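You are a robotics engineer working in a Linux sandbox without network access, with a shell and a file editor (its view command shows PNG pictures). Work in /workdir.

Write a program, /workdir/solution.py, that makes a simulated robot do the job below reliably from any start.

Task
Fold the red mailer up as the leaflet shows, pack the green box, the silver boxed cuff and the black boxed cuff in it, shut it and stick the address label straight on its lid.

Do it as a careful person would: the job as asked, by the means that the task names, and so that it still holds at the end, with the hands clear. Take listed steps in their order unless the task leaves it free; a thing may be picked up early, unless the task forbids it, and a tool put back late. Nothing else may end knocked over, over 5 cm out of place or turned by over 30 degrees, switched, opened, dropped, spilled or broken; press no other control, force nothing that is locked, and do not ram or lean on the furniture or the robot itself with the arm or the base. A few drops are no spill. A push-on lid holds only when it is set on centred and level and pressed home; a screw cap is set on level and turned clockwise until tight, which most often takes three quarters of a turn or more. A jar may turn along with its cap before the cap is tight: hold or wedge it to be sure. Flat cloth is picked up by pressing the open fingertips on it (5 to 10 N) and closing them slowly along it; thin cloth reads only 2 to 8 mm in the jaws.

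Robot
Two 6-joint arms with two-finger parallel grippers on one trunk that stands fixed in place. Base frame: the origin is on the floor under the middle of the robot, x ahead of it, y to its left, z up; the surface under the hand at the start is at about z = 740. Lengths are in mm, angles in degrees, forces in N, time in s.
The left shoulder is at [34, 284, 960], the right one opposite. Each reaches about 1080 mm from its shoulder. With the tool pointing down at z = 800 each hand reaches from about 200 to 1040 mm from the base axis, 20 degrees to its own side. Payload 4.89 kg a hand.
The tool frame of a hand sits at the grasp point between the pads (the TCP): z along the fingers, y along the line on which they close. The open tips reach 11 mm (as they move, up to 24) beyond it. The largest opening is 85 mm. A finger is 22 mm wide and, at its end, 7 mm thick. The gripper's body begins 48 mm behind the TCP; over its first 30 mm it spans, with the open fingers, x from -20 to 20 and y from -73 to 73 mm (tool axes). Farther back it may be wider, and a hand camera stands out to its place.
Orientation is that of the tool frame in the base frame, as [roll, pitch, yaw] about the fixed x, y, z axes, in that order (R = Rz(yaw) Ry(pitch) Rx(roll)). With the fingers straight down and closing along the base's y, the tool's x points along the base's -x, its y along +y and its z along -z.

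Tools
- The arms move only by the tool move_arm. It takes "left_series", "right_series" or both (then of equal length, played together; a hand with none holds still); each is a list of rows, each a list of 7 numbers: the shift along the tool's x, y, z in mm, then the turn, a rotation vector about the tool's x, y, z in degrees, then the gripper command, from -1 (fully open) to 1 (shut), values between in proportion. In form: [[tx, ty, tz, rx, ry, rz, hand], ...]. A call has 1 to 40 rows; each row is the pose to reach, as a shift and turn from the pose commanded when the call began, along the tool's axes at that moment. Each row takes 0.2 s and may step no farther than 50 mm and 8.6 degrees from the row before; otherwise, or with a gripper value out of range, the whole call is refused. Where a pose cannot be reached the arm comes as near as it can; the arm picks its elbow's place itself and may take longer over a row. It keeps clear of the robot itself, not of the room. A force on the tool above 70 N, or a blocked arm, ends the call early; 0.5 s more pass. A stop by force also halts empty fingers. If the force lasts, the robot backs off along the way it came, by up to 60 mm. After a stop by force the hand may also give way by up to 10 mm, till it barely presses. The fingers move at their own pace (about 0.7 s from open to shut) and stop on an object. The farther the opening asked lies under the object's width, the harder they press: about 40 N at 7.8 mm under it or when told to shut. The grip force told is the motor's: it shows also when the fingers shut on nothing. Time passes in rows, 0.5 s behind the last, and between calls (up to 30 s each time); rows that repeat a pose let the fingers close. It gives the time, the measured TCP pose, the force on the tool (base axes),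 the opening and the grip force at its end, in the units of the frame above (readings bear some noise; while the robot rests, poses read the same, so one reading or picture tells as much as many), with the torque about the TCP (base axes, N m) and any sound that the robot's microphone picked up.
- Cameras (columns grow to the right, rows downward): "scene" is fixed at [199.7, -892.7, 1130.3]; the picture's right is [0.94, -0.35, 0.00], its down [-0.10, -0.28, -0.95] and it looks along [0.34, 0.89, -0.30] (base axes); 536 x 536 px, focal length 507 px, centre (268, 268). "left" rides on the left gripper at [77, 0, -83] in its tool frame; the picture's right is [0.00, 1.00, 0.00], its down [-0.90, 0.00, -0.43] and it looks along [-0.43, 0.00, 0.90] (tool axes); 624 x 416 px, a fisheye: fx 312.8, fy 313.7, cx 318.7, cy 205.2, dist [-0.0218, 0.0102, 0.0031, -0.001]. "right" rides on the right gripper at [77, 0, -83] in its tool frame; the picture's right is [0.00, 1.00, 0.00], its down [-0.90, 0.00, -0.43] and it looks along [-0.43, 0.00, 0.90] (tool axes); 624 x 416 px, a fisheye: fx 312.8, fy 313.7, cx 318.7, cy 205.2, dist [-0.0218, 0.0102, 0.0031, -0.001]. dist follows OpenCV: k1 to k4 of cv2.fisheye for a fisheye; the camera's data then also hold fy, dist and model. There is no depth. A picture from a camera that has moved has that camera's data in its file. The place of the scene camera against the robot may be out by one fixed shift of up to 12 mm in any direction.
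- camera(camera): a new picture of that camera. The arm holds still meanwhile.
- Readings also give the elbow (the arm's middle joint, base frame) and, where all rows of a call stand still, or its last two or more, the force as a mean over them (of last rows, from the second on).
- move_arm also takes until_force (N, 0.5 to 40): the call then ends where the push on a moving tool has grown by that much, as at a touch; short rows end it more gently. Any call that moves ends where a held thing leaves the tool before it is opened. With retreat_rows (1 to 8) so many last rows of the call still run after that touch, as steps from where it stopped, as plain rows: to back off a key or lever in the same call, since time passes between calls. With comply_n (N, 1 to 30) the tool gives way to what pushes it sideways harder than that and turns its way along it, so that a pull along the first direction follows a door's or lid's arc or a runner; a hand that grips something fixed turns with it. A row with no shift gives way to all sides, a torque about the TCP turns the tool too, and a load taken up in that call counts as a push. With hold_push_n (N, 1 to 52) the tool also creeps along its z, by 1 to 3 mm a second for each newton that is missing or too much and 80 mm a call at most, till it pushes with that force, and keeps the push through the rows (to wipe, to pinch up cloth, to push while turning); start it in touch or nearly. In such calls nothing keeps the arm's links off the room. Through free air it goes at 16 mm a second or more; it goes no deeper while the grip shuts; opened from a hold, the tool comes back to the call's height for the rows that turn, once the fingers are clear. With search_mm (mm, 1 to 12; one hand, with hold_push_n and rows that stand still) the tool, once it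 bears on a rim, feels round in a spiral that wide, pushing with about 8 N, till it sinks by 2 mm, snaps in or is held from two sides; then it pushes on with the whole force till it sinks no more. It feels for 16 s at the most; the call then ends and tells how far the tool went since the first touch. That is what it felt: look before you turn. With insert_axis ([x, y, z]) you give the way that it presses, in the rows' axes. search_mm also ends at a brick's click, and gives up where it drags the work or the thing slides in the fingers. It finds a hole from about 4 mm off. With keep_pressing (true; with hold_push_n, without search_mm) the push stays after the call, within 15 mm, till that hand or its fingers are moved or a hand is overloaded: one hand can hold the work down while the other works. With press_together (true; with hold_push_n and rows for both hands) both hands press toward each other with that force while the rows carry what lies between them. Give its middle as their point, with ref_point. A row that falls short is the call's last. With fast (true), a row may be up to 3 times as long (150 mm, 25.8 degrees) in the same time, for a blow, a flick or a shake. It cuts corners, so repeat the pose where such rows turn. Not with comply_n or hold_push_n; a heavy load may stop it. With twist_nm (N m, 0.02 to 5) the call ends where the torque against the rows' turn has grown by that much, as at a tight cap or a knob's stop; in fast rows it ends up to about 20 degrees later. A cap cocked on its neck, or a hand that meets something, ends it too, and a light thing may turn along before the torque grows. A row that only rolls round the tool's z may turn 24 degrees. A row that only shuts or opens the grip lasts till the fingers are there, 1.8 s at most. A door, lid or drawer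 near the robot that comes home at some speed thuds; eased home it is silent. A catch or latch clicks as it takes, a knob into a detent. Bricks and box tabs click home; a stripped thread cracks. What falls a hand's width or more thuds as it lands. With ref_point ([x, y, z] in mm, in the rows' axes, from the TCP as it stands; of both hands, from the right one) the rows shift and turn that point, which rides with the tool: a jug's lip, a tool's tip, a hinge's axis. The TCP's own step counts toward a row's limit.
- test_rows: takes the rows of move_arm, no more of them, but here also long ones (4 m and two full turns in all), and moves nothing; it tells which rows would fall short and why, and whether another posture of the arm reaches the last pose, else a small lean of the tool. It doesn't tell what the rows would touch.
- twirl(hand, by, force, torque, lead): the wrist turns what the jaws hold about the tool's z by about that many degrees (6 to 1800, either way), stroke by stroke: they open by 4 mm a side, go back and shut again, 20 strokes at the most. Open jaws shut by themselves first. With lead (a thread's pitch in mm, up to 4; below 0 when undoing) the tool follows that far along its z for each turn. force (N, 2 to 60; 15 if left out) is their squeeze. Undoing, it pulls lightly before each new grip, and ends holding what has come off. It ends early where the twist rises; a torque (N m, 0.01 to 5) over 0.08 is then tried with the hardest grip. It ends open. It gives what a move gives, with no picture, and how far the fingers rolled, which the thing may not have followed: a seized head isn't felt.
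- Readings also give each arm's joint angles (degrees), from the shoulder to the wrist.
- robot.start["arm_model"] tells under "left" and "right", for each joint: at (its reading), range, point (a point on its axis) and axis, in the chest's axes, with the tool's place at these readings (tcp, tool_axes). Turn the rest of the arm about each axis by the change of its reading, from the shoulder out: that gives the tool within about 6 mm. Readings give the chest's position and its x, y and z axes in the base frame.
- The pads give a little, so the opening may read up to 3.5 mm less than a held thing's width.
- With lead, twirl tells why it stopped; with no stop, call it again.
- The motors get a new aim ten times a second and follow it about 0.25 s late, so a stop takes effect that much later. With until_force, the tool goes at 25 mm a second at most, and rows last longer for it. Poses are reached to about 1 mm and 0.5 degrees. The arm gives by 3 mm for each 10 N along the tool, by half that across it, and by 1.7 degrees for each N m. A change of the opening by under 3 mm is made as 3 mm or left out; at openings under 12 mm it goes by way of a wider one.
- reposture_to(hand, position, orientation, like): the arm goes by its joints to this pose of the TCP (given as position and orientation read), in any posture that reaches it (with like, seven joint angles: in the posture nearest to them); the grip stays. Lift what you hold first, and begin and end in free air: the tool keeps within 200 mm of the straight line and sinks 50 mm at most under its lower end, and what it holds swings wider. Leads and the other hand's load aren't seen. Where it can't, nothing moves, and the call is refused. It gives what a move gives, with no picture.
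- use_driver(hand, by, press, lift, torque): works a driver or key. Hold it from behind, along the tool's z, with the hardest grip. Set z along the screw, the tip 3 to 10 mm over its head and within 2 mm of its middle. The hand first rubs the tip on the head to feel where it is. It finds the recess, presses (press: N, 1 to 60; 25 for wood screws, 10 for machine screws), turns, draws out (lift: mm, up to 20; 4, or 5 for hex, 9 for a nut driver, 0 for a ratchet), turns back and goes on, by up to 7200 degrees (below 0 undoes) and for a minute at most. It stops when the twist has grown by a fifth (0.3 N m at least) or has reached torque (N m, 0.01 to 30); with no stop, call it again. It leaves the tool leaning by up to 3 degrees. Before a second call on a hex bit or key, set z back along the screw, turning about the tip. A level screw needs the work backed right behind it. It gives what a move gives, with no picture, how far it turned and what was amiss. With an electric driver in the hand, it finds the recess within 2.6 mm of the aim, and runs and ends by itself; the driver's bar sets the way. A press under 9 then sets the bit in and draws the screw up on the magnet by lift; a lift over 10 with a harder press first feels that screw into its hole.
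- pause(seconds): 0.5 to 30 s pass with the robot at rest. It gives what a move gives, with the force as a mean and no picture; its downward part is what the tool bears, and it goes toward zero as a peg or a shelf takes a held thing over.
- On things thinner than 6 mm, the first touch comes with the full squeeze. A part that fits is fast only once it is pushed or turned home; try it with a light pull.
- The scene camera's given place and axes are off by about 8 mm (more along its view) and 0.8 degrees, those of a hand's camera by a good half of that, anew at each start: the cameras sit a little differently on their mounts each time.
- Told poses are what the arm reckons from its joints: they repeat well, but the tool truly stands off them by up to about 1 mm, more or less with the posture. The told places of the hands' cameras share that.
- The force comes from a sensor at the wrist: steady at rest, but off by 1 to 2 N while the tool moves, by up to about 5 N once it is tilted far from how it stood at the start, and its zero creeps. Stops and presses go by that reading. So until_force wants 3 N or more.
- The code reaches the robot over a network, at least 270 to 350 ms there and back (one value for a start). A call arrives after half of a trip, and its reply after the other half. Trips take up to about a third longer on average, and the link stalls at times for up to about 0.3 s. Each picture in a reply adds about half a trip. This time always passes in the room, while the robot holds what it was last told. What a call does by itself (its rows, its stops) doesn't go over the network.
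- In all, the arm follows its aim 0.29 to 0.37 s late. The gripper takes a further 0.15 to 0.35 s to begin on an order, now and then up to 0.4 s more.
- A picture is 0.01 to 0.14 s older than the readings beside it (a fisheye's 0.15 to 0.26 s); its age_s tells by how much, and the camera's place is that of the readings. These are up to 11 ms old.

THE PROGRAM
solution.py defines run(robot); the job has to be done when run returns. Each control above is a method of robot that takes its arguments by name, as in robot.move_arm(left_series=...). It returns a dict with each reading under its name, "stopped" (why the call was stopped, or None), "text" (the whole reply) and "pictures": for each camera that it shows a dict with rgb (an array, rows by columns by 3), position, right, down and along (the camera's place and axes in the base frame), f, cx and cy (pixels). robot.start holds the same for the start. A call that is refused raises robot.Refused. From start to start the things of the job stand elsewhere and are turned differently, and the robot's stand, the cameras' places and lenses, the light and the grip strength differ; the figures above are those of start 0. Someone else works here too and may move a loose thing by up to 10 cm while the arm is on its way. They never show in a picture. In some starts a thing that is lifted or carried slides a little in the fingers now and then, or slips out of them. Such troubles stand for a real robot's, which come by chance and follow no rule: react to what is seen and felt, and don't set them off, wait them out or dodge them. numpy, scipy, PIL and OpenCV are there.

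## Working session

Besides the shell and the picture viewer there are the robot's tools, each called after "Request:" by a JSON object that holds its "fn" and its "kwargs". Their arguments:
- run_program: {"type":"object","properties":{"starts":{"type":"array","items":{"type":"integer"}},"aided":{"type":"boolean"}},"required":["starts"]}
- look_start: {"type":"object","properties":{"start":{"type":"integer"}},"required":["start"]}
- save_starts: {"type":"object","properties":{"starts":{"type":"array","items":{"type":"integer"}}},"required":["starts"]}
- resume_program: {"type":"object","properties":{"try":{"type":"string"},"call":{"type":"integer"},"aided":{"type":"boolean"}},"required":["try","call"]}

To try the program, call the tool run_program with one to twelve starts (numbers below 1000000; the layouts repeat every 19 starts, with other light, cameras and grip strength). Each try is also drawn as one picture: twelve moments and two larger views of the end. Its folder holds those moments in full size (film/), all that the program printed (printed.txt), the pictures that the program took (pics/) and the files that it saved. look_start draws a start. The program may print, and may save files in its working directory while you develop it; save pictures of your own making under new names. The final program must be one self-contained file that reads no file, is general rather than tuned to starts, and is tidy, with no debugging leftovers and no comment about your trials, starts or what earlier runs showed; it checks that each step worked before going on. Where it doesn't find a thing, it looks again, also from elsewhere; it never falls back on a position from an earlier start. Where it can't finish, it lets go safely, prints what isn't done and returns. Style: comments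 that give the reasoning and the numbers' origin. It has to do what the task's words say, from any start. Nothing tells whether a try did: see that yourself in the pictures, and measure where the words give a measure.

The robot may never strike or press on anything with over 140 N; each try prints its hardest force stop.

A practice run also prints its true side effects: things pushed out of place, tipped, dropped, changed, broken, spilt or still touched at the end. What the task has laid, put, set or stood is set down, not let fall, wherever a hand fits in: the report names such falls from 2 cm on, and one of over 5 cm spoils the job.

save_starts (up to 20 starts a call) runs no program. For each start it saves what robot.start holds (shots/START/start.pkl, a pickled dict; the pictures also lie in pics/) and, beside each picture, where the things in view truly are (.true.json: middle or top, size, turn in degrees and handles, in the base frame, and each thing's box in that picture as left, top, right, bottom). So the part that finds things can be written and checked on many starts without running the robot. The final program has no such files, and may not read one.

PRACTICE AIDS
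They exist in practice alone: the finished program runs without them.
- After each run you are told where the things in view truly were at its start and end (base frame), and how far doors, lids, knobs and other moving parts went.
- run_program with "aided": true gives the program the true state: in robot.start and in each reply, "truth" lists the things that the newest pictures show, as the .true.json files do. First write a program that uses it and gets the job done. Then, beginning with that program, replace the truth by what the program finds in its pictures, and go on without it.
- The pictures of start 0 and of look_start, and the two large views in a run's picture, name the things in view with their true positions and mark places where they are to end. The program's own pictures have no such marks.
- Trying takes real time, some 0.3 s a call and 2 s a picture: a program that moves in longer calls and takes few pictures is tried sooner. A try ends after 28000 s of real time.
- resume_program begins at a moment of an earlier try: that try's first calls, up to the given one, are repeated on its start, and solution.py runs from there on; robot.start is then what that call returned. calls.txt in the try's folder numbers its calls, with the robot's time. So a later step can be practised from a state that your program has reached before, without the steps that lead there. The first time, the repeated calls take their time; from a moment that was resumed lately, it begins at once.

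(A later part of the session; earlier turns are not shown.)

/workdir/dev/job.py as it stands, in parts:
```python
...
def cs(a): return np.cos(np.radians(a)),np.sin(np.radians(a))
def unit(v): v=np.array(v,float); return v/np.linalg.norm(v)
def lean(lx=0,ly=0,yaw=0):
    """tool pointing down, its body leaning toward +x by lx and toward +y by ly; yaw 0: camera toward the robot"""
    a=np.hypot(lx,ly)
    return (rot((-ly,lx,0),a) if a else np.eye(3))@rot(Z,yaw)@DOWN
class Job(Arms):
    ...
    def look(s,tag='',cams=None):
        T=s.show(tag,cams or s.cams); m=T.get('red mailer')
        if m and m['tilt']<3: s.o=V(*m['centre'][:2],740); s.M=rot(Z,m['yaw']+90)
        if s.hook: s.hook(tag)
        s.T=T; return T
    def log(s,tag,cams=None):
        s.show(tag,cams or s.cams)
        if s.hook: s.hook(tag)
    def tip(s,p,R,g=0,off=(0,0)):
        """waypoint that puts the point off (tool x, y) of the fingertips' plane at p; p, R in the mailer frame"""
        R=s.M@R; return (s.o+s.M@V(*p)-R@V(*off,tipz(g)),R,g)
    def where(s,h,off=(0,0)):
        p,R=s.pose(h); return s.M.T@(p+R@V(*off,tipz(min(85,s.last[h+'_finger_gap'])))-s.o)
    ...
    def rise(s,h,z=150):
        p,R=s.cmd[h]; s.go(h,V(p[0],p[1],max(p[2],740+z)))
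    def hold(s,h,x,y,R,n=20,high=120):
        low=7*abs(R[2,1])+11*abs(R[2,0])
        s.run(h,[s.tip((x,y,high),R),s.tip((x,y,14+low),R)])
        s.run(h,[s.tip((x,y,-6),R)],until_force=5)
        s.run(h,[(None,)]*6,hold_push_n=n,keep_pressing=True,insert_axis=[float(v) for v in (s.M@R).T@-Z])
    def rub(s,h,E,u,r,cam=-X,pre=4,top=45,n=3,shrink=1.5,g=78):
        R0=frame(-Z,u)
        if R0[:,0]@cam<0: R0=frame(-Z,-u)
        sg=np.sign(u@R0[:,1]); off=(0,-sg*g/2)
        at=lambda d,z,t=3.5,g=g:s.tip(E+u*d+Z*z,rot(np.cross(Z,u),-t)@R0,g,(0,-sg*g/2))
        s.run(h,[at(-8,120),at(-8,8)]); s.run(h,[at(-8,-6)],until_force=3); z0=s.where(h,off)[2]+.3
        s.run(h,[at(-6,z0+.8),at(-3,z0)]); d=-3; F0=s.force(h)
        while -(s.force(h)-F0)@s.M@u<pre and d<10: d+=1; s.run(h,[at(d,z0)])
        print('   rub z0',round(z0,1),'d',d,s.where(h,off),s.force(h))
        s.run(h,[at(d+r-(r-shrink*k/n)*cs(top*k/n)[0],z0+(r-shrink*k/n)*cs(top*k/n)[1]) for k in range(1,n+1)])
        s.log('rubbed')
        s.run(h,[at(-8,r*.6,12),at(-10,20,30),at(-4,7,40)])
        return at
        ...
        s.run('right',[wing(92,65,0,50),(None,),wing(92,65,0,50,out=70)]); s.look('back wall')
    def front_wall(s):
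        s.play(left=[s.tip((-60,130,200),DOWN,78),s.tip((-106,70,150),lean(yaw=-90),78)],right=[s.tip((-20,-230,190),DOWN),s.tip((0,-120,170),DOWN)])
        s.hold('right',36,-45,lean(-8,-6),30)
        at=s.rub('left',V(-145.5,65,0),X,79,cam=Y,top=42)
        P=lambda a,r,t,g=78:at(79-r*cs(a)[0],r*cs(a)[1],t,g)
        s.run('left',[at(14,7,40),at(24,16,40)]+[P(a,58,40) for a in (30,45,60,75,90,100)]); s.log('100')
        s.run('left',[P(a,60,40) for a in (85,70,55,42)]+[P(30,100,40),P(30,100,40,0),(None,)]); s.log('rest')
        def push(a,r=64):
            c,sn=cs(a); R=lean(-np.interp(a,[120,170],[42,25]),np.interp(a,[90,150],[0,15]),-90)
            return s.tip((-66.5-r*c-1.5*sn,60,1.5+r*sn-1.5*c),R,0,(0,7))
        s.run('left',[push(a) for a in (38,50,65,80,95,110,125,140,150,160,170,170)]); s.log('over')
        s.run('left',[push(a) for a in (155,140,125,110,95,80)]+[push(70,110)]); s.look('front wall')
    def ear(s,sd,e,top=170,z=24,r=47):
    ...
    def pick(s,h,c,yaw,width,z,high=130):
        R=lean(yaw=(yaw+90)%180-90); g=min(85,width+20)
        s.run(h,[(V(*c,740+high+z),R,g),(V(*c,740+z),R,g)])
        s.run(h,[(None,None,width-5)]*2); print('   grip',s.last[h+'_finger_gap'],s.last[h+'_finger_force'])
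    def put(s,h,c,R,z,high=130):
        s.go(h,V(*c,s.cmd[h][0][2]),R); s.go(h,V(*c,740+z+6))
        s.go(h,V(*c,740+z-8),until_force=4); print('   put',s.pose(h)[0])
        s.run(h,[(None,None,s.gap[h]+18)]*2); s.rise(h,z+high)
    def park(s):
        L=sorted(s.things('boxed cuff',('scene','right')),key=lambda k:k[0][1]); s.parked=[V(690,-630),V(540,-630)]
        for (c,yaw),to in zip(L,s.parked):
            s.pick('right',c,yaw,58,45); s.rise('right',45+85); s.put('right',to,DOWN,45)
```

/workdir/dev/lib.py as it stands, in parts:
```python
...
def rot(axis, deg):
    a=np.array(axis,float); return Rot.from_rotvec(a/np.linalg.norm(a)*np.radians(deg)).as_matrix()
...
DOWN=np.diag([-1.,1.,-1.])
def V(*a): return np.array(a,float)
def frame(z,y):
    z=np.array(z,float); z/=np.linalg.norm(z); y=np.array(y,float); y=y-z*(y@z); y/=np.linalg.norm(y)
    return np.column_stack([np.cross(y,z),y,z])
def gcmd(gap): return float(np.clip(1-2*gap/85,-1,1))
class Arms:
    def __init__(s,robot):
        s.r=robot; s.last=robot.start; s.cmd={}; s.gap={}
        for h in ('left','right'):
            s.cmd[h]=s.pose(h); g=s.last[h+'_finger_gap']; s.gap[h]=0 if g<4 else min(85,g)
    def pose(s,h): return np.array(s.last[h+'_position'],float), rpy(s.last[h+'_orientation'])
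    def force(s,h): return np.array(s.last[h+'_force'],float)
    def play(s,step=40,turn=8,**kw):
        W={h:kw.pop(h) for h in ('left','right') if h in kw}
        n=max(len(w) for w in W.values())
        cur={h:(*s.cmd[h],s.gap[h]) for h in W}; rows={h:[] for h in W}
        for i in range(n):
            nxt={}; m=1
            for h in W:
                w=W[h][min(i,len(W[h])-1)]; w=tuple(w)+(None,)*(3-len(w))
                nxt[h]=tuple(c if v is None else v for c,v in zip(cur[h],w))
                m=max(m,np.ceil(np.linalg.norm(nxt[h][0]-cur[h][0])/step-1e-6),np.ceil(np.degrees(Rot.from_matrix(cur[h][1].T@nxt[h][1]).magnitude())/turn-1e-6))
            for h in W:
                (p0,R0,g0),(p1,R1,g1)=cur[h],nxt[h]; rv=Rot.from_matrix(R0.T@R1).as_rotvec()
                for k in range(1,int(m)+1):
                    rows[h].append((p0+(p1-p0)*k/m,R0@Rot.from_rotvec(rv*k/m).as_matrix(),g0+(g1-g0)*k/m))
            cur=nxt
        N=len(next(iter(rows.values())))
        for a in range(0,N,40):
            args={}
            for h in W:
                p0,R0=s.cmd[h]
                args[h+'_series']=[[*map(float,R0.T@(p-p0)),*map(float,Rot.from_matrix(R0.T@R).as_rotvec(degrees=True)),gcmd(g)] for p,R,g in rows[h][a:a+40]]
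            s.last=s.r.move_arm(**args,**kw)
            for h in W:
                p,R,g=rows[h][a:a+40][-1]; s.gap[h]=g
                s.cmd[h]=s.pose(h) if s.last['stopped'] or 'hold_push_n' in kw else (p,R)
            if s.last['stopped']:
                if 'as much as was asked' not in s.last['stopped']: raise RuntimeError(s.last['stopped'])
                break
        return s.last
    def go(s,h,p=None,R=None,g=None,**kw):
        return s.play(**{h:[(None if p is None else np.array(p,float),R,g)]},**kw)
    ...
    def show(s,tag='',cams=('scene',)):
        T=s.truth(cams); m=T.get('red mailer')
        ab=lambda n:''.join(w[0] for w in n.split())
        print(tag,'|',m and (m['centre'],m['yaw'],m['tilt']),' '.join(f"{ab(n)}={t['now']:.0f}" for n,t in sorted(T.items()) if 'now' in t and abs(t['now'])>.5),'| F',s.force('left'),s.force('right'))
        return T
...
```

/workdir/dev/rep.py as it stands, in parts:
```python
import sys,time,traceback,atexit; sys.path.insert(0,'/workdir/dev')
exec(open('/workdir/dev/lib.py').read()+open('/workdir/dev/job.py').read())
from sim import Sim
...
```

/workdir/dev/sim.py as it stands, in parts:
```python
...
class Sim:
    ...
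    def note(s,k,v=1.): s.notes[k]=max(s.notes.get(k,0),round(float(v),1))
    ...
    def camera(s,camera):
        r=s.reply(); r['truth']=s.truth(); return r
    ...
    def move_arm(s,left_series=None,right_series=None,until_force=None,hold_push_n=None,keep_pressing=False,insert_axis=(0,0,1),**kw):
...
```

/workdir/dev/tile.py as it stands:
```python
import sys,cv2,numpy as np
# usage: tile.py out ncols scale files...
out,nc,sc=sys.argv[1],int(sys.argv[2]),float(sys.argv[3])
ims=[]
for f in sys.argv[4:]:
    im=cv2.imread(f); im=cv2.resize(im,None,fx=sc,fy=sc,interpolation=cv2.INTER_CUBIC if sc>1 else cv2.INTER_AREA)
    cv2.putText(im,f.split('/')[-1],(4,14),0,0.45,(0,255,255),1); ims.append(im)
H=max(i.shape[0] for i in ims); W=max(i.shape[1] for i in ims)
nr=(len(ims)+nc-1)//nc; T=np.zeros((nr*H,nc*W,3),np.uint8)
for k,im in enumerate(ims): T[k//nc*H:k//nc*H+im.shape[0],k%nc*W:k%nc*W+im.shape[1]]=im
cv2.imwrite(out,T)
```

```bash
cd /workdir; python - <<'E'
import re
s=open('dev/lib.py').read()
s=s.replace("""            s.last=s.r.move_arm(**args,**kw)
""","""            s.last=s.r.move_arm(**args,**kw)
            for h in W: note(f"  t={s.last['time_s']:.1f} {h} n={len(rows[h][a:a+40])} err={s.pose(h)[0]-rows[h][a:a+40][-1][0]} F={s.force(h)} gap={s.last[h+'_finger_gap']:.1f}/{s.last[h+'_finger_force']:.0f} {kw or ''} {s.last['stopped'] or ''} {'CLICK' if 'click' in s.last['text'] else ''}")
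""")
s=s.replace("class Arms:","""def note(*a):
    with open('log.txt','a') as f: print(*a,file=f)
class Arms:""")
s=s.replace("""        print(tag,'|',m and""","""        (print if tag[:1].isupper() else note)(tag,'|',m and""")
open('dev/lib.py','w').write(s)
E
cat > tmp/e.py <<'E'
def run(robot,J=None):
    s=J or Job(robot); s.look('start',('scene','right')); s.gap['right']=78; s.cams=('scene','right')
    at=lambda d,z,t,g=78:s.tip(V(226,-168+d,z),rot(np.cross(Z,Y),-t)@DOWN,g,(0,-g/2))
    def wing(a,b,w,g=0,psi=35,out=0):
        rb,n=V(cs(b)[0],0,cs(b)[1]),V(-cs(b)[1],0,cs(b)[0]); c,sn=cs(w); d=-Y*c+n*sn
        z=-(d*cs(psi)[0]+rb*cs(psi)[1]); p=V(66.5+79*cs(a)[0],-102,1.5+79*cs(a)[1])+82*rb+39*d-z*out
        return s.o+s.M@p,s.M@frame(z,Y*sn+n*c),g
    s.run('right',[at(14,7,40),at(24,10,30),wing(0,0,75,78,15,-4),wing(0,0,78,50,35),wing(0,0,80,4),wing(0,0,80),(None,)]); s.log('Pinch')
    cv2.imwrite('a0.png',robot.camera(camera='right')['pictures']['right']['rgb'][:,:,::-1])
    s.run('right',[wing(*k) for k in ((15,15,76),(30,30,68),(45,44,56),(60,58,42),(75,68,27),(90,78,12),(103,83,5),(115,88,0))]); s.log('A115')
    cv2.imwrite('a1.png',robot.camera(camera='right')['pictures']['right']['rgb'][:,:,::-1])
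    s.run('right',[wing(*k) for k in ((135,96,-8),(150,100,-15))]); s.log('A150')
    cv2.imwrite('a2.png',robot.camera(camera='right')['pictures']['right']['rgb'][:,:,::-1])
    s.run('right',[wing(*k) for k in ((160,100,-15),(170,100,-15),(170,100,-15))]); s.log('Over')
    cv2.imwrite('a3.png',robot.camera(camera='right')['pictures']['right']['rgb'][:,:,::-1])
E
cat dev/lib.py dev/job.py tmp/e.py > solution.py
```

```text
(no output)
```

Request:
{"fn": "resume_program", "kwargs": {"try": "036_start0", "call": 39, "aided": true}}

```text
start 0: the program ran to its end; ended at 91 s after 18 calls; force stops 0; side effects: po mailer is still touched; po mailer lid is still touched; po mailer right dust is still touched; picture: runs/037_start0/film.png
truly, at the start (base frame, mm): red mailer middle [531.0, -30.0, 741.0], turned -89.0 degrees; green box middle [397.0, 284.0, 751.0], turned -23.0 degrees; red mailer inside top [535.0, -30.0, 743.0], turned -89.0 degrees; boxed cuff middle [547.0, -377.0, 774.0], turned 65.0 degrees; boxed cuff middle [730.0, -280.0, 774.0], turned -57.0 degrees; address label middle [614.0, 282.0, 815.0], turned -61.0 degrees; red mailer right inner wall middle [537.0, -268.0, 741.0], turned to 0.0 degrees (shut 90.0, open 0.0); label feeder middle [643.0, 298.0, 777.0], turned -61.0 degrees; red mailer right wall top middle [536.0, -226.0, 741.0], turned to 0.0 degrees (shut 90.0, open 0.0); red mailer left back ear middle [632.0, 113.0, 741.0], turned to 0.0 degrees (shut 90.0, open 0.0); red mailer right outer wall middle [535.0, -183.0, 741.0], turned to -0.0 degrees (shut 90.0, open 0.0); red mailer left lid wing middle [738.0, 107.0, 741.0], turned to 0.0 degrees (shut 90.0, open 0.0); red mailer left wall top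 middle [526.0, 166.0, 741.0], turned to 0.0 degrees (shut 90.0, open 0.0); red mailer left inner wall middle [525.0, 208.0, 741.0], turned to 0.0 degrees (shut 90.0, open 0.0); red mailer right front ear middle [430.0, -173.0, 741.0], turned to -0.0 degrees (shut 90.0, open 0.0); red mailer left outer wall middle [527.0, 123.0, 741.0], turned to -0.0 degrees (shut 90.0, open 0.0)
truly, at the end (base frame, mm): red mailer middle [532.0, -30.0, 741.0], turned -88.0 degrees; green box middle [397.0, 284.0, 751.0], turned -23.0 degrees; red mailer inside top [536.0, -30.0, 743.0], turned -88.0 degrees; boxed cuff middle [691.0, -631.0, 774.0], turned 0.0 degrees; boxed cuff middle [540.0, -631.0, 774.0], turned 0.0 degrees; address label middle [614.0, 282.0, 815.0], turned -61.0 degrees; red mailer right lid wing middle [521.0, -161.0, 832.0], turned to -14.2 degrees (shut 90.0, open 0.0); red mailer front wall middle [426.0, -34.0, 742.0], turned to 1.2 degrees (shut 90.0, open 0.0); red mailer lid middle [509.0, -31.0, 830.0], turned to -58.8 degrees (shut 90.0, open 0.0); red mailer back wall middle [561.0, -29.0, 754.0], turned to 161.2 degrees (shut 90.0, open 0.0); red mailer right back ear middle [576.0, -145.0, 782.0], turned to -76.8 degrees (shut 90.0, open 0.0); red mailer right outer wall middle [537.0, -183.0, 741.0], turned to 0.0 degrees (shut 90.0, open 0.0); red mailer right wall top middle [539.0, -226.0, 742.0], turned to 0.0 degrees (shut 90.0, open 0.0); red mailer left lid wing middle [505.0, 101.0, 831.0], turned to 0.0 degrees (shut 90.0, open 0.0); red mailer left front ear middle [422.0, 106.0, 742.0], turned to 0.0 degrees (shut 90.0, open 0.0); red mailer left back ear middle [567.0, 88.0, 782.0], turned to -76.8 degrees (shut 90.0, open 0.0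)
truly, parts that move: red mailer right inner wall turns from 90 (shut) to 0 (open) degrees: 0 at the start, 0 to 0 on the way, 0 at the end; red mailer right wall top turns from 90 (shut) to 0 (open) degrees: 0 at the start, 0 to 0 on the way, 0 at the end; red mailer left back ear turns from 90 (shut) to 0 (open) degrees: 0 at the start, -76.8 to 0 on the way, -76.8 at the end; red mailer right outer wall turns from 90 (shut) to 0 (open) degrees: -0 at the start, -0 to 0.4 on the way, 0 at the end; red mailer left lid wing turns from 90 (shut) to 0 (open) degrees: 0 at the start, 0 to 0 on the way, 0 at the end; red mailer left wall top turns from 90 (shut) to 0 (open) degrees: 0 at the start, 0 to 0 on the way, -0 at the end; red mailer left inner wall turns from 90 (shut) to 0 (open) degrees: 0 at the start, 0 to 0 on the way, 0 at the end; red mailer right front ear turns from 90 (shut) to 0 (open) degrees: -0 at the start, -0 to -0 on the way, 0 at the end
Pinch | ([532.0, -29.0, 741.0], -88.0, 0) rlw=80 | F [-5.   3.9 30.8] [-2.1  3.5  5. ]
A115 | ([532.0, -30.0, 742.0], -88.0, 0) bw=111 fw=1 l=-20 rlw=1 tf=-1 | F [-4.7  3.9 29.5] [ 9.8 -2.2  1.3]
A150 | ([532.0, -30.0, 741.0], -88.0, 0) bw=145 fw=1 l=-42 rbe=-22 rlw=-14 | F [-4.   3.2 29.2] [ 5.7 -1.5 18.1]
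Over | ([532.0, -30.0, 741.0], -88.0, 0) bw=161 fw=1 lbe=-76 l=-59 rbe=-76 rlw=-14 | F [-4.   3.3 29. ] [ 2.9 -4.5 21.1]
```

```bash
cd /workdir; cat runs/037_start0/log.txt | cut -c1-200; python dev/tile.py tmp/a.png 2 0.9 runs/037_start0/a?.png
```

```text
start | ([531.0, -30.0, 741.0], -88.0, 0) rlw=18 | F [-3.8  3.7 28.5] [1.9 0.4 2.2]
  t=77.0 right n=12 err=[-0.1  1.2  1.1] F=[-2.1  3.5  5. ] gap=3.3/34   
  t=83.4 right n=20 err=[ 1.3 -1.3  0.8] F=[ 9.8 -2.2  1.3] gap=3.5/35   
  t=86.7 right n=4 err=[ 1.9 -1.4  5.8] F=[ 5.7 -1.5 18.1] gap=3.3/35   
  t=89.7 right n=3 err=[ 1.6 -1.6  6.6] F=[ 2.9 -4.5 21.1] gap=3.3/35   
```

View /workdir/tmp/a.png

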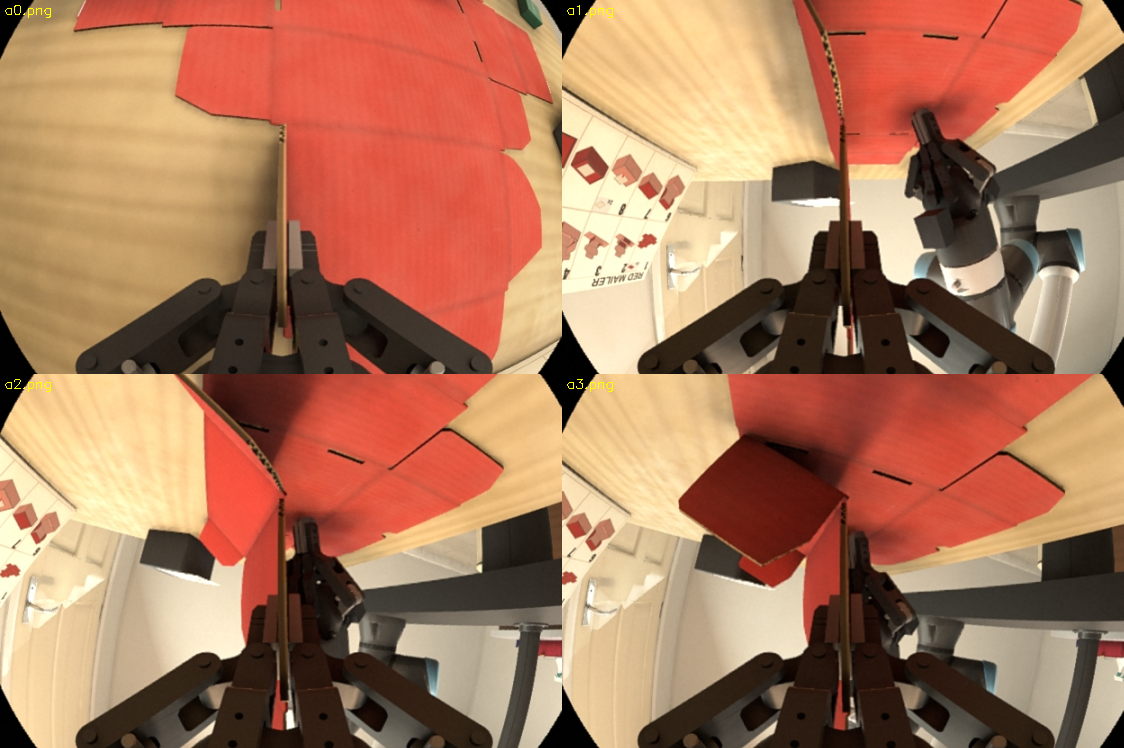

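```bash
cd /workdir; python - <<'E'
s=open('dev/job.py').read()
a=s.index("    def rub("); b=s.index("    def front_wall")
s=s[:a]+'''    def press(s,h,n,axis=-Z,rows=6,**kw):
        """creep along axis (mailer frame) till the push is n"""
        return s.run(h,[(None,)]*rows,hold_push_n=n,insert_axis=[float(v) for v in s.cmd[h][1].T@s.M@unit(axis)],**kw)
    def rub(s,h,E,u,r,cam=-X,pre=4,top=45,n=3,shrink=1.5,g=78):
        R0=frame(-Z,u)
        if R0[:,0]@cam<0: R0=frame(-Z,-u)
        sg=np.sign(u@R0[:,1]); off=(0,-sg*g/2)
        at=lambda d,z,t=3.5,g=g:s.tip(E+u*d+Z*z,rot(np.cross(Z,u),-t)@R0,g,(0,-sg*g/2))
        for k in range(3):
            s.run(h,[at(-8,120 if k==0 else 60),at(-8,8)]); F1=s.force(h); s.run(h,[at(-8,-6)],until_force=3); z0=s.where(h,off)[2]+.3
            s.run(h,[at(-6,z0+.8),at(-3,z0)]); d=-3; F0=s.force(h)
            while -(s.force(h)-F0)@s.M@u<pre+1.5*k and d<12: d+=1; s.run(h,[at(d,z0)])
            note('   rub z0',round(z0,1),'d',d,s.where(h,off),s.force(h))
            s.run(h,[at(d+r-(r-shrink*j/n)*cs(top*j/n)[0],z0+(r-shrink*j/n)*cs(top*j/n)[1]) for j in range(1,n+1)])
            F=-(s.force(h)-F1)@s.M@u; s.log('rubbed')
            if F>2: break
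            print('rub again',F)
        s.run(h,[at(-8,r*.6,12),at(-10,20,30),at(-4,7,40)])
        return at
    def back_wall(s):
        s.play(left=[s.tip((200,120,200),DOWN)],right=[s.tip((200,-150,200),DOWN,78)])
        s.hold('left',226,20,lean(0,10))
        at=s.rub('right',V(226,-168,0),Y,66)
        s.rise('left',60); s.hold('left',-44,20,lean(-20,10,-30),30,60); along=82
        def wing(a,b,w,g=0,psi=35,out=0):
            rb,n=V(cs(b)[0],0,cs(b)[1]),V(-cs(b)[1],0,cs(b)[0]); c,sn=cs(w); d=-Y*c+n*sn
            z=-(d*cs(psi)[0]+rb*cs(psi)[1]); p=V(66.5+79*cs(a)[0],-102,1.5+79*cs(a)[1])+along*rb+39*d-z*out
            return s.o+s.M@p,s.M@frame(z,Y*sn+n*c),g
        s.run('right',[at(14,7,40),at(24,10,30),wing(0,0,75,78,15,-4),wing(0,0,78,50,35),wing(0,0,80,4),wing(0,0,80),(None,)])
        s.run('right',[wing(*k) for k in ((15,15,76),(30,30,68),(45,44,56),(60,58,42),(75,68,27),(90,78,12),(103,83,5),(115,88,0))])
        s.run('right',[wing(*k) for k in ((135,96,-8),(150,100,-15),(163,100,-15))]); s.log('163')
        s.press('right',36,V(-.2,0,-1)); s.log('Over')
        along+=(s.pose('right')[0]-wing(163,100,-15)[0])[2]; note('along',along)
        s.run('right',[wing(*k) for k in ((160,100,-15),(145,98,-12),(130,92,-8),(110,80,0),(90,63,0))])
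        s.run('left',[s.tip((-50,25,60),lean(-20,10,-30)),s.tip((-30,120,200),DOWN)]); s.log('free')
        s.o=V(s.o[0],YC,740); s.run('right',[wing(90,63,0)],step=25)
        s.o=V(max(XC,s.o[0]+10),YC,740); s.M=np.eye(3); s.run('right',[wing(90,63,0)],step=25,turn=4)
        s.run('right',[wing(90,63,0,50),(None,),wing(90,63,0,50,out=70)]); s.look('Back wall')
'''+s[b:]
s=s.replace("s.hold('right',36,-45,lean(-8,-6),30)\n        at=s.rub('left',V(-145.5,65,0),X,79,cam=Y,top=42)","s.hold('right',36,-45,lean(-8,-6),40)\n        at=s.rub('left',V(-145.5,65,0),X,79,cam=Y,top=42,pre=5.5)")
s=s.replace("s.look('front wall')","s.look('Front wall')")
s=s.replace("print('   grip'","note('   grip'").replace("print('   put'","note('   put'")
open('dev/job.py','w').write(s)
s=open('dev/lib.py').read()
s=s.replace("(tag,'|',m and","(tag,s.last['time_s'],'|',m and")
s=s.replace("        (print if tag[:1].isupper() else note)(","        for out in (print,note)[not tag[:1].isupper():]: out(")
open('dev/lib.py','w').write(s)
E
cat > tmp/e.py <<'E'
def run(robot,J=None):
    J=J or Job(robot); J.look('start',('scene','left','right')); J.cams=('scene','left','right')
    J.back_wall(); J.front_wall()
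E
cat dev/lib.py dev/job.py tmp/e.py > solution.py; grep -n "camera" runs/036_start0/calls.txt | head
```

```text
1:1 0.2 s camera
2:2 0.7 s camera
3:3 1.1 s camera
4:4 1.6 s camera
5:5 2.1 s camera
34:34 61.9 s camera
42:42 87.6 s camera
45:45 93.1 s camera
49:49 99.4 s camera
65:65 126.4 s camera
```

```bash
cd /workdir; cat > tmp/e.py <<'E'
def run(robot,J=None):
    J=J or Job(robot); J.look('start',('scene','left','right')); J.park(); J.cams=('scene','left','right')
    J.back_wall(); J.front_wall()
E
cat dev/lib.py dev/job.py tmp/e.py > solution.py
```

```text
(no output)
```

Request:
{"fn": "run_program", "kwargs": {"starts": [0,9], "aided": true}}

```text
start 0: the program ran to its end; ended at 197 s after 133 calls; force stops 0; side effects: po mailer is still touched; picture: runs/038_start0/film.png
truly, at the start (base frame, mm): red mailer middle [531.0, -30.0, 741.0], turned -89.0 degrees; green box middle [397.0, 284.0, 751.0], turned -23.0 degrees; red mailer inside top [535.0, -30.0, 743.0], turned -89.0 degrees; boxed cuff middle [547.0, -377.0, 774.0], turned 65.0 degrees; boxed cuff middle [730.0, -280.0, 774.0], turned -57.0 degrees; address label middle [614.0, 282.0, 815.0], turned -61.0 degrees; red mailer right inner wall middle [537.0, -268.0, 741.0], turned to 0.0 degrees (shut 90.0, open 0.0); label feeder middle [643.0, 298.0, 777.0], turned -61.0 degrees; red mailer right wall top middle [536.0, -226.0, 741.0], turned to 0.0 degrees (shut 90.0, open 0.0); red mailer left back ear middle [632.0, 113.0, 741.0], turned to 0.0 degrees (shut 90.0, open 0.0); red mailer right outer wall middle [535.0, -183.0, 741.0], turned to -0.0 degrees (shut 90.0, open 0.0); red mailer left lid wing middle [738.0, 107.0, 741.0], turned to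 0.0 degrees (shut 90.0, open 0.0); red mailer left wall top middle [526.0, 166.0, 741.0], turned to 0.0 degrees (shut 90.0, open 0.0); red mailer left inner wall middle [525.0, 208.0, 741.0], turned to 0.0 degrees (shut 90.0, open 0.0); red mailer right front ear middle [430.0, -173.0, 741.0], turned to -0.0 degrees (shut 90.0, open 0.0); red mailer left outer wall middle [527.0, 123.0, 741.0], turned to -0.0 degrees (shut 90.0, open 0.0)
truly, at the end (base frame, mm): red mailer middle [546.0, -166.0, 741.0], turned -94.0 degrees; green box middle [397.0, 284.0, 751.0], turned -23.0 degrees; red mailer inside top [550.0, -166.0, 743.0], turned -94.0 degrees; boxed cuff middle [691.0, -630.0, 774.0], turned 0.0 degrees; boxed cuff middle [541.0, -631.0, 774.0], turned 0.0 degrees; red mailer back wall middle [619.0, -171.0, 781.0], turned to 80.3 degrees (shut 90.0, open 0.0); red mailer right back ear middle [623.0, -308.0, 777.0], turned to -28.9 degrees (shut 90.0, open 0.0); red mailer right outer wall middle [535.0, -318.0, 742.0], turned to 0.0 degrees (shut 90.0, open 0.0); red mailer front wall middle [440.0, -158.0, 742.0], turned to 0.3 degrees (shut 90.0, open 0.0); red mailer left front ear middle [451.0, -18.0, 742.0], turned to 0.2 degrees (shut 90.0, open 0.0); red mailer lid middle [661.0, -174.0, 874.0], turned to -23.7 degrees (shut 90.0, open 0.0); red mailer right wall top middle [531.0, -361.0, 742.0], turned to -0.0 degrees (shut 90.0, open 0.0); red mailer right lid wing middle [652.0, -306.0, 873.0], turned to -1.5 degrees (shut 90.0, open 0.0); red mailer right front ear middle [431.0, -298.0, 742.0], turned to 0.0 degrees (shut 90.0, open 0.0); red mailer right inner wall middle [528.0, -403.0, 742.0], turned to -0.0 degrees (shut 90.0, open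 0.0); red mailer left back ear middle [643.0, -36.0, 777.0], turned to -28.9 degrees (shut 90.0, open 0.0)
truly, parts that move: red mailer right inner wall turns from 90 (shut) to 0 (open) degrees: 0 at the start, 0 to 0 on the way, -0 at the end; red mailer right wall top turns from 90 (shut) to 0 (open) degrees: 0 at the start, 0 to 0 on the way, -0 at the end; red mailer left back ear turns from 90 (shut) to 0 (open) degrees: 0 at the start, -29.1 to 0 on the way, -28.9 at the end; red mailer right outer wall turns from 90 (shut) to 0 (open) degrees: -0 at the start, -0 to 0.1 on the way, 0 at the end; red mailer left lid wing turns from 90 (shut) to 0 (open) degrees: 0 at the start, 0 to 0 on the way, 0 at the end; red mailer left wall top turns from 90 (shut) to 0 (open) degrees: 0 at the start, 0 to 0 on the way, -0 at the end; red mailer left inner wall turns from 90 (shut) to 0 (open) degrees: 0 at the start, 0 to 0 on the way, 0 at the end; red mailer right front ear turns from 90 (shut) to 0 (open) degrees: -0 at the start, -0 to -0 on the way, 0 at the end
Over 91.5 | ([532.0, -31.0, 741.0], -88.0, 0) bw=156 fw=1 l=-50 rbe=-59 rlw=-10 | F [-4.7  3.3 29.7] [ 9.1 -0.4 15.3]
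Back wall 106.2 | ([541.0, -166.0, 742.0], -93.0, 0) l=-24 rbe=-29 rlw=-2 tf=-1 | F [-0.4 -0.7  0.2] [1.7 1.5 3.3]
rub again -1.87037886468449
rub again 0.6885734830796129
rub again -0.24682826756956422
Front wall 195.2 | ([546.0, -166.0, 741.0], -94.0, 0) bw=80 lbe=-29 l=-24 rbe=-29 rlw=-2 | F [-0.6 -0.2  0.6] [-1.1 -1.4 40.2]

start 9: the program ran to its end; ended at 184 s after 132 calls; force stops 0; side effects: po mailer is still touched; picture: runs/038_start9/film.png
truly, at the start (base frame, mm): red mailer middle [384.0, -27.0, 741.0], turned -95.0 degrees; green box middle [304.0, 323.0, 751.0], turned -159.0 degrees; red mailer inside top [388.0, -28.0, 743.0], turned -95.0 degrees; boxed cuff middle [571.0, -386.0, 774.0], turned 15.0 degrees; boxed cuff middle [318.0, -380.0, 774.0], turned -151.0 degrees; address label middle [547.0, 261.0, 815.0], turned -72.0 degrees; label feeder middle [579.0, 270.0, 777.0], turned -72.0 degrees; red mailer left back ear middle [501.0, 103.0, 741.0], turned to 0.0 degrees (shut 90.0, open 0.0); red mailer left lid wing middle [606.0, 85.0, 741.0], turned to 0.0 degrees (shut 90.0, open 0.0); red mailer left inner wall middle [405.0, 210.0, 741.0], turned to 0.0 degrees (shut 90.0, open 0.0); red mailer left wall top middle [402.0, 168.0, 741.0], turned to 0.0 degrees (shut 90.0, open 0.0); red mailer left outer wall middle [398.0, 125.0, 741.0], turned to -0.0 degrees (shut 90.0, open 0.0); red mailer lid middle [593.0, -47.0, 741.0], turned to -0.0 degrees (shut 90.0, open 0.0); red mailer back wall middle [490.0, -37.0, 741.0], turned to -0.0 degrees (shut 90.0, open 0.0); red mailer right lid wing middle [582.0, -178.0, 741.0], turned to 0.0 degrees (shut 90.0, open 0.0); red mailer tuck flap middle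 [694.0, -56.0, 741.0], turned to -0.0 degrees (shut 90.0, open 0.0)
truly, at the end (base frame, mm): red mailer middle [498.0, -129.0, 741.0], turned -99.0 degrees; green box middle [304.0, 323.0, 751.0], turned -159.0 degrees; red mailer inside top [502.0, -130.0, 743.0], turned -99.0 degrees; boxed cuff middle [690.0, -631.0, 774.0], turned 0.0 degrees; boxed cuff middle [541.0, -631.0, 774.0], turned -180.0 degrees; address label middle [547.0, 261.0, 815.0], turned -72.0 degrees; red mailer back wall middle [570.0, -141.0, 781.0], turned to 79.9 degrees (shut 90.0, open 0.0); red mailer right back ear middle [561.0, -279.0, 777.0], turned to -26.4 degrees (shut 90.0, open 0.0); red mailer right outer wall middle [473.0, -280.0, 742.0], turned to 0.1 degrees (shut 90.0, open 0.0); red mailer front wall middle [394.0, -112.0, 742.0], turned to 0.1 degrees (shut 90.0, open 0.0); red mailer left front ear middle [418.0, 26.0, 742.0], turned to 0.4 degrees (shut 90.0, open 0.0); red mailer lid middle [612.0, -148.0, 874.0], turned to -22.7 degrees (shut 90.0, open 0.0); red mailer right wall top middle [466.0, -323.0, 742.0], turned to -0.0 degrees (shut 90.0, open 0.0); red mailer right front ear middle [372.0, -250.0, 742.0], turned to 0.9 degrees (shut 90.0, open 0.0); red mailer right lid wing middle [588.0, -278.0, 876.0], turned to 5.4 degrees (shut 90.0, open 0.0); red mailer left back ear middle [606.0, -8.0, 777.0], turned to -26.6 degrees (shut 90.0, open 0.0)
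truly, parts that move: red mailer left back ear turns from 90 (shut) to 0 (open) degrees: 0 at the start, -34.4 to 0 on the way, -26.6 at the end; red mailer left lid wing turns from 90 (shut) to 0 (open) degrees: 0 at the start, 0 to 0 on the way, 0 at the end; red mailer left inner wall turns from 90 (shut) to 0 (open) degrees: 0 at the start, 0 to 0 on the way, -0 at the end; red mailer left wall top turns from 90 (shut) to 0 (open) degrees: 0 at the start, 0 to 0 on the way, -0 at the end; red mailer left outer wall turns from 90 (shut) to 0 (open) degrees: -0 at the start, -0.4 to 0.6 on the way, 0 at the end; red mailer lid turns from 90 (shut) to 0 (open) degrees: -0 at the start, -52.6 to -0 on the way, -22.7 at the end; red mailer back wall turns from 90 (shut) to 0 (open) degrees: -0 at the start, -0 to 158.5 on the way, 79.9 at the end; red mailer right lid wing turns from 90 (shut) to 0 (open) degrees: 0 at the start, -8.3 to 76 on the way, 5.4 at the end
Over 82.7 | ([387.0, -17.0, 741.0], -90.0, 0) bw=158 fw=1 l=-53 rbe=-68 rlw=-1 | F [-7.3 13.3 30.8] [  8.7 -15.7  16. ]
Back wall 97.1 | ([494.0, -130.0, 743.0], -98.0, 1) bw=75 l=-23 rbe=-21 rlw=5 | F [ 0.   0.  -1.1] [-0.5 -1.1 -1.1]
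rub again -0.5631149486487066
rub again 0.14077873716217665
rub again -0.2692458004304579
Front wall 182.4 | ([498.0, -129.0, 741.0], -99.0, 0) bw=80 lbe=-27 l=-23 rbe=-26 rfe=1 rlw=5 | F [-1.4  0.   1.2] [-2.5 -1.1 37.7]
```

```bash
cd /workdir; awk '/rubbed/{c++} c>=1' runs/038_start0/log.txt | head -42 | cut -c1-170; echo; awk '/rubbed/{c++} c>=1' runs/038_start9/log.txt | head -22 | cut -c1-170
```

```text
rubbed 60.8 | ([531.0, -30.0, 742.0], -88.0, 0) rlw=43 | F [-4.4  3.  18.9] [-1.2 -7.9  5.4]
  t=64.8 right n=7 err=[ 0.7 -0.9 -0.7] F=[1.7 0.4 2.3] gap=77.7/0   
  t=65.9 left n=1 err=[ -0.1   0.3 -10.3] F=[-0.1  0.3  0.3] gap=0.0/31   
  t=68.8 left n=9 err=[ 0.4 -0.  -9. ] F=[-0.7 -0.4  0.8] gap=0.0/30   
  t=70.2 left n=1 err=[-0.2  0.1 12.5] F=[ 0.2 -0.6  1.2] gap=0.0/30 {'until_force': 5} stopped in row 1 (left hand): the force on the tool changed by as much as was aske
  t=72.3 left n=6 err=[-0.2  0.  -0.5] F=[-3.3  3.1 28.6] gap=0.0/30 {'hold_push_n': 30, 'keep_pressing': True, 'insert_axis': [0.3797523353987576, -0.022793910257078637,
  t=80.9 right n=12 err=[0.3 1.9 1. ] F=[-1.2  5.   7.9] gap=4.0/7   
  t=85.8 right n=20 err=[ 1.8 -2.4  1.8] F=[ 5.8 -2.8  9.9] gap=7.7/13   
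  t=87.8 right n=5 err=[ 3.  -0.5  6.7] F=[ 5.2  1.5 22.2] gap=7.9/14   
163 87.8 | ([532.0, -31.0, 741.0], -88.0, 0) bw=148 fw=1 l=-37 rbe=-28 rlw=-15 | F [-4.3  3.  30.2] [ 5.2  1.5 22.2]
  t=91.5 right n=6 err=[ 0.7 -0.7 -9.7] F=[ 9.1 -0.4 15.3] gap=6.4/10 {'hold_push_n': 36, 'insert_axis': [0.7091956478067492, 0.35102974900867295, 0.611407923110973]}  
Over 91.5 | ([532.0, -31.0, 741.0], -88.0, 0) bw=156 fw=1 l=-50 rbe=-59 rlw=-10 | F [-4.7  3.3 29.7] [ 9.1 -0.4 15.3]
along 72.29560481432839
  t=95.5 right n=8 err=[-2.3  1.7 -8. ] F=[ 2.4 -1.4  3.9] gap=3.3/6   
  t=98.1 left n=7 err=[  1.1  -1.3 -11. ] F=[-0.4 -0.9  0.2] gap=0.0/31   
free 98.1 | ([531.0, -30.0, 741.0], -89.0, 0) bw=90 lbe=-29 l=-28 rbe=-29 tf=-1 | F [-0.4 -0.9  0.2] [2.2 0.6 5.5]
  t=102.7 right n=6 err=[-0.6  2.1 -5.8] F=[2.  2.1 2.4] gap=2.9/7   
  t=103.9 right n=1 err=[-0.8  2.6 -6. ] F=[1.8 1.4 2.5] gap=2.9/6   
  t=106.2 right n=4 err=[ 0.5  2.9 -5.9] F=[1.7 1.5 3.3] gap=49.5/0   
Back wall 106.2 | ([541.0, -166.0, 742.0], -93.0, 0) l=-24 rbe=-29 rlw=-2 tf=-1 | F [-0.4 -0.7  0.2] [1.7 1.5 3.3]
  t=113.4 left n=24 err=[  1.5  -0.4 -12.6] F=[-0.5  0.3  0.6] gap=78.3/0   
  t=113.4 right n=24 err=[ 0.7  2.1 -3.8] F=[-0.5 -0.2  0.4] gap=0.0/32   
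  t=115.6 right n=6 err=[-4.5  0.8 -5.4] F=[0.8 0.  0.4] gap=0.0/32   
  t=117.2 right n=1 err=[-4.2  0.4  9.9] F=[ 0.8 -0.4  1.6] gap=0.0/32 {'until_force': 5} stopped in row 1 (right hand): the force on the tool changed by as much as was a
  t=119.3 right n=6 err=[-0.1  0.1 -0.9] F=[-7.4 -2.3 40.3] gap=0.0/30 {'hold_push_n': 40, 'keep_pressing': True, 'insert_axis': [0.13891854213354424, -0.1041889066001581
  t=121.2 left n=4 err=[-1.1 -0.7 -9.8] F=[-1.9  2.3  9. ] gap=79.6/4   
  t=122.5 left n=1 err=[-0.4 -0.7  4.7] F=[-0.4 -0.3  4.8] gap=78.8/2 {'until_force': 3} stopped in row 1 (left hand): the force on the tool changed by as much as was ask
  t=123.9 left n=2 err=[-0.2 -0.1  0.1] F=[-1.9  0.3  3.3] gap=79.2/2   
  t=125.0 left n=1 err=[-0.2 -0.2 -0.3] F=[-2.3 -0.1  3. ] gap=79.2/2   
  t=126.2 left n=1 err=[ 0.3 -0.1  0. ] F=[-1.4  0.1  2.7] gap=78.8/2   
  t=127.4 left n=1 err=[-0.6 -0.1  0. ] F=[-1.6 -0.4  2.5] gap=78.8/1   
  t=128.6 left n=1 err=[-1.  -0.2 -0.2] F=[-2.3  0.7  2.1] gap=79.2/2   
  t=129.7 left n=1 err=[-1.7 -0.1 -0.3] F=[-4.7 -1.   2.3] gap=79.2/3   
  t=130.9 left n=1 err=[-2.3 -0.1 -0.3] F=[-7.3  0.1  2.8] gap=79.6/5   
  t=132.0 left n=1 err=[-2.9 -0.  -0.5] F=[-9.5  1.7  3.2] gap=80.1/6   
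   rub z0 -0.1 d 4 [-144.4   64.8    0.1] [-9.5  1.7  3.2]
  t=133.6 left n=3 err=[-0.3 -0.5 -0.4] F=[-0.2 -1.   0.5] gap=78.3/0   
rubbed 133.6 | ([543.0, -166.0, 741.0], -93.0, 0) bw=80 l=-24 rbe=-29 rlw=-2 | F [-0.2 -1.   0.5] [-3.5 -0.6 39.2]
  t=136.6 left n=3 err=[ 0.3 -0.4 -0.9] F=[-0.2 -0.4  0.5] gap=78.3/0   
  t=138.1 left n=1 err=[ 0.1 -0.1  6.1] F=[ 0.1 -0.2  1. ] gap=78.3/0 {'until_force': 3} stopped in row 1 (left hand): the force on the tool changed by as much as was ask
  t=139.5 left n=2 err=[ 0.5  0.  -0.3] F=[0.  0.  0.6] gap=78.3/0   
  t=140.7 left n=1 err=[-0.1 -0.1  0.1] F=[-0.4 -0.4  0.9] gap=78.3/0   

rubbed 52.8 | ([384.0, -27.0, 742.0], -95.0, 0) rlw=45 | F [-4.   4.4 20.4] [-0.7 -8.4  5.3]
  t=56.5 right n=7 err=[-0.4 -0.5  0.7] F=[-1.6 -1.5 -1.2] gap=77.7/0   
  t=57.6 left n=1 err=[ 0.8 -0.1 -9.5] F=[0.  0.2 0.5] gap=0.0/19   
  t=60.3 left n=9 err=[-0.2  0.6 -8.2] F=[-0.6  0.1  1.4] gap=0.0/20   
  t=61.7 left n=1 err=[ 0.1  0.1 12.9] F=[-0.5 -0.8  2.3] gap=0.0/17 {'until_force': 5} stopped in row 1 (left hand): the force on the tool changed by as much as was aske
  t=63.9 left n=6 err=[ 0.   0.2 -0.7] F=[-3.   3.3 30.5] gap=0.0/14 {'hold_push_n': 30, 'keep_pressing': True, 'insert_axis': [0.3797523353987577, -0.02279391025707864, 
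  t=72.3 right n=12 err=[ 0.2 -0.6  1.2] F=[ 1.8 -0.3  2.8] gap=4.8/3   
  t=77.2 right n=20 err=[ 2.2 -5.8  1.4] F=[  5.6 -19.7  -3.2] gap=7.9/23   
  t=79.2 right n=5 err=[ 2.1 -5.2  8.1] F=[ -2.2 -19.5  22.5] gap=14.3/19   
163 79.2 | ([387.0, -17.0, 741.0], -90.0, 0) bw=148 fw=1 l=-38 rbe=-29 rlw=1 | F [-1.8 12.4 28.3] [ -2.2 -19.5  22.5]
  t=82.7 right n=6 err=[ 2.6 -4.7 -5.1] F=[  8.7 -15.7  16. ] gap=9.2/22 {'hold_push_n': 36, 'insert_axis': [0.7091956478067496, 0.351029749008673, 0.6114079231109733]}  
Over 82.7 | ([387.0, -17.0, 741.0], -90.0, 0) bw=158 fw=1 l=-53 rbe=-68 rlw=-1 | F [-7.3 13.3 30.8] [  8.7 -15.7  16. ]
along 76.89560481432841
  t=86.6 right n=8 err=[-4.7  8.3 -6.4] F=[-3.4 -5.4 12.5] gap=3.3/19   
  t=89.1 left n=7 err=[ 0.6 -1.3 -9.9] F=[-0.1 -0.7 -1. ] gap=0.0/20   
free 89.1 | ([388.0, -14.0, 742.0], -92.0, 0) bw=102 lbe=-34 l=-42 rbe=-34 | F [-0.1 -0.7 -1. ] [-2.4 -5.9 10.3]
  t=92.6 right n=6 err=[ 0.2  9.9 -7.1] F=[-0.5  0.6  1.7] gap=3.3/19   
  t=94.7 right n=6 err=[  0.1  12.9 -10.8] F=[-2.  -3.3  3.1] gap=3.3/19   
  t=97.1 right n=4 err=[  2.1  13.6 -11.1] F=[-0.5 -1.1 -1.1] gap=49.5/0   
Back wall 97.1 | ([494.0, -130.0, 743.0], -98.0, 1) bw=75 l=-23 rbe=-21 rlw=5 | F [ 0.   0.  -1.1] [-0.5 -1.1 -1.1]
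  t=104.4 left n=25 err=[  0.3  -1.4 -11.2] F=[0.1 0.  0.1] gap=78.3/0   
  t=104.4 right n=25 err=[-0.3  9.4 -9.2] F=[-0.4  0.3  0. ] gap=0.0/19   
```

View /workdir/runs/038_start9/film.png

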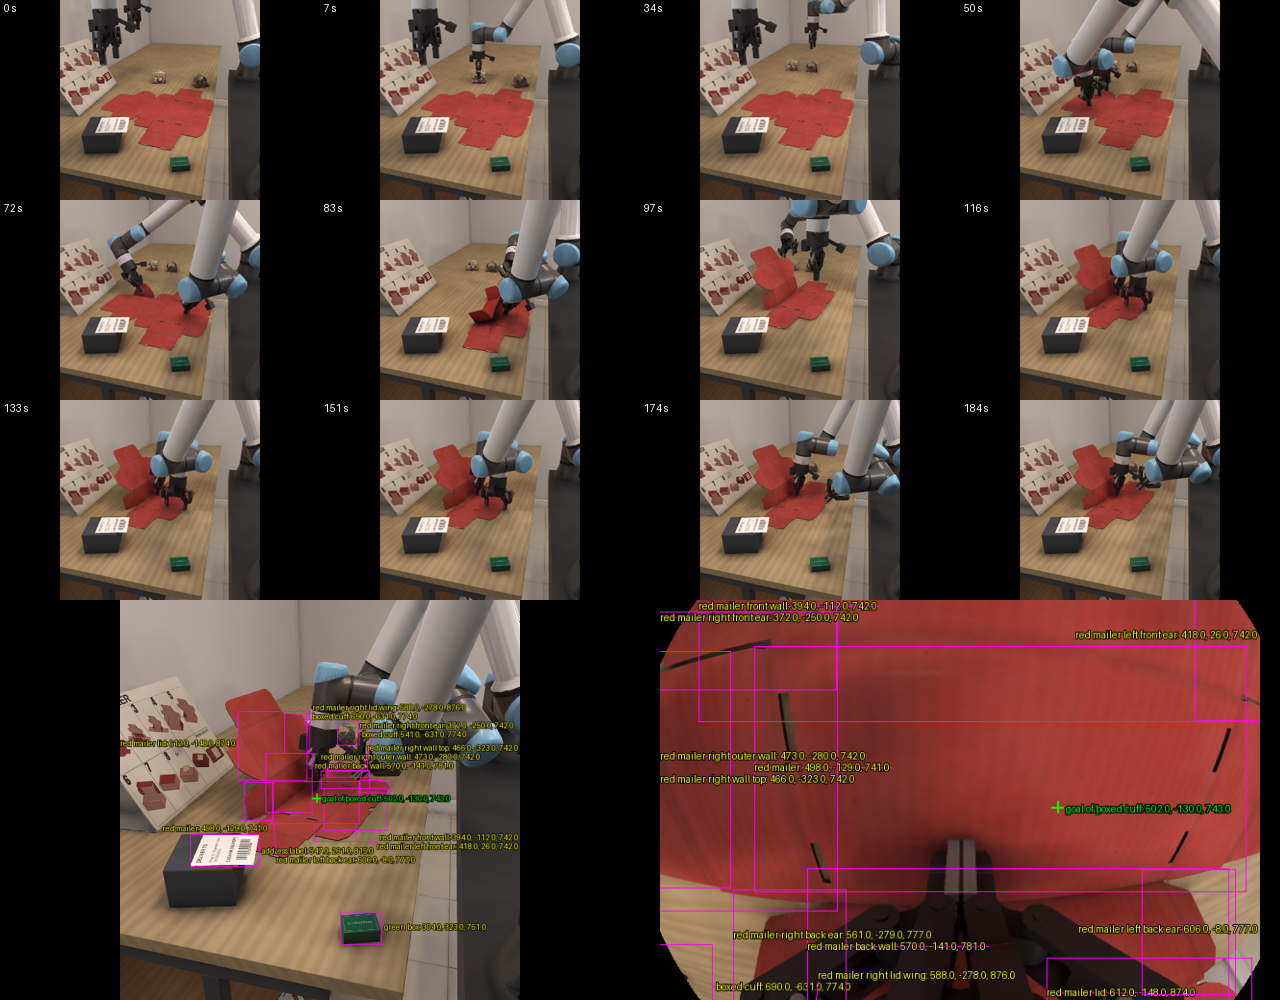

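```bash
cd /workdir; python - <<'E'
s=open('dev/lib.py').read()
s=s.replace("""                s.cmd[h]=s.pose(h) if s.last['stopped'] or 'hold_push_n' in kw else (p,R)
""","""                q,Q=s.aim(h); free=np.linalg.norm(s.force(h))<4
                s.cmd[h]=(q,Q) if s.last['stopped'] or 'hold_push_n' in kw or (free and np.linalg.norm(q-p)>2) else (p,R)
                if free and np.linalg.norm(q-p)>2 and not s.last['stopped']: note('   resync',q-p)
""")
s=s.replace("    def force(s,h)","""    def aim(s,h):
        p,R=s.pose(h); F=s.force(h); n=np.linalg.norm(F)
        return (p-R@(V(.15,.15,.3)*(R.T@F)) if n>4 else p),R
    def force(s,h)""")
s=s.replace("s.cmd[h]=s.pose(h); g=","s.cmd[h]=s.aim(h); g=")
open('dev/lib.py','w').write(s)
s=open('dev/job.py').read()
s=s.replace("wing(0,0,80,4),wing(0,0,80),(None,)])","wing(0,0,80,16)]); s.run('right',[(None,None,0),(None,)])")
open('dev/job.py','w').write(s)
E
grep -n " 132.0 s\| 130.9 s" runs/038_start0/calls.txt
cat > tmp/e.py <<'E'
def run(robot,J=None):
    s=Job(robot); s.gap['left']=78; s.cams=('left',); p,R=s.cmd['left']; M=rot(Z,-3)
    for a in (1,2,4,7,10,15,20,30):
        s.go('left',p+M@V(79-79*cs(a)[0],0,79*cs(a)[1])); s.log(f'A{a}')
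        if a in (1,7): cv2.imwrite(f'a{a}.png',robot.camera(camera='left')['pictures']['left']['rgb'][:,:,::-1])
E
cat dev/lib.py dev/job.py tmp/e.py > solution.py
```

```text
75:75 130.9 s move_arm
76:76 132.0 s move_arm
```

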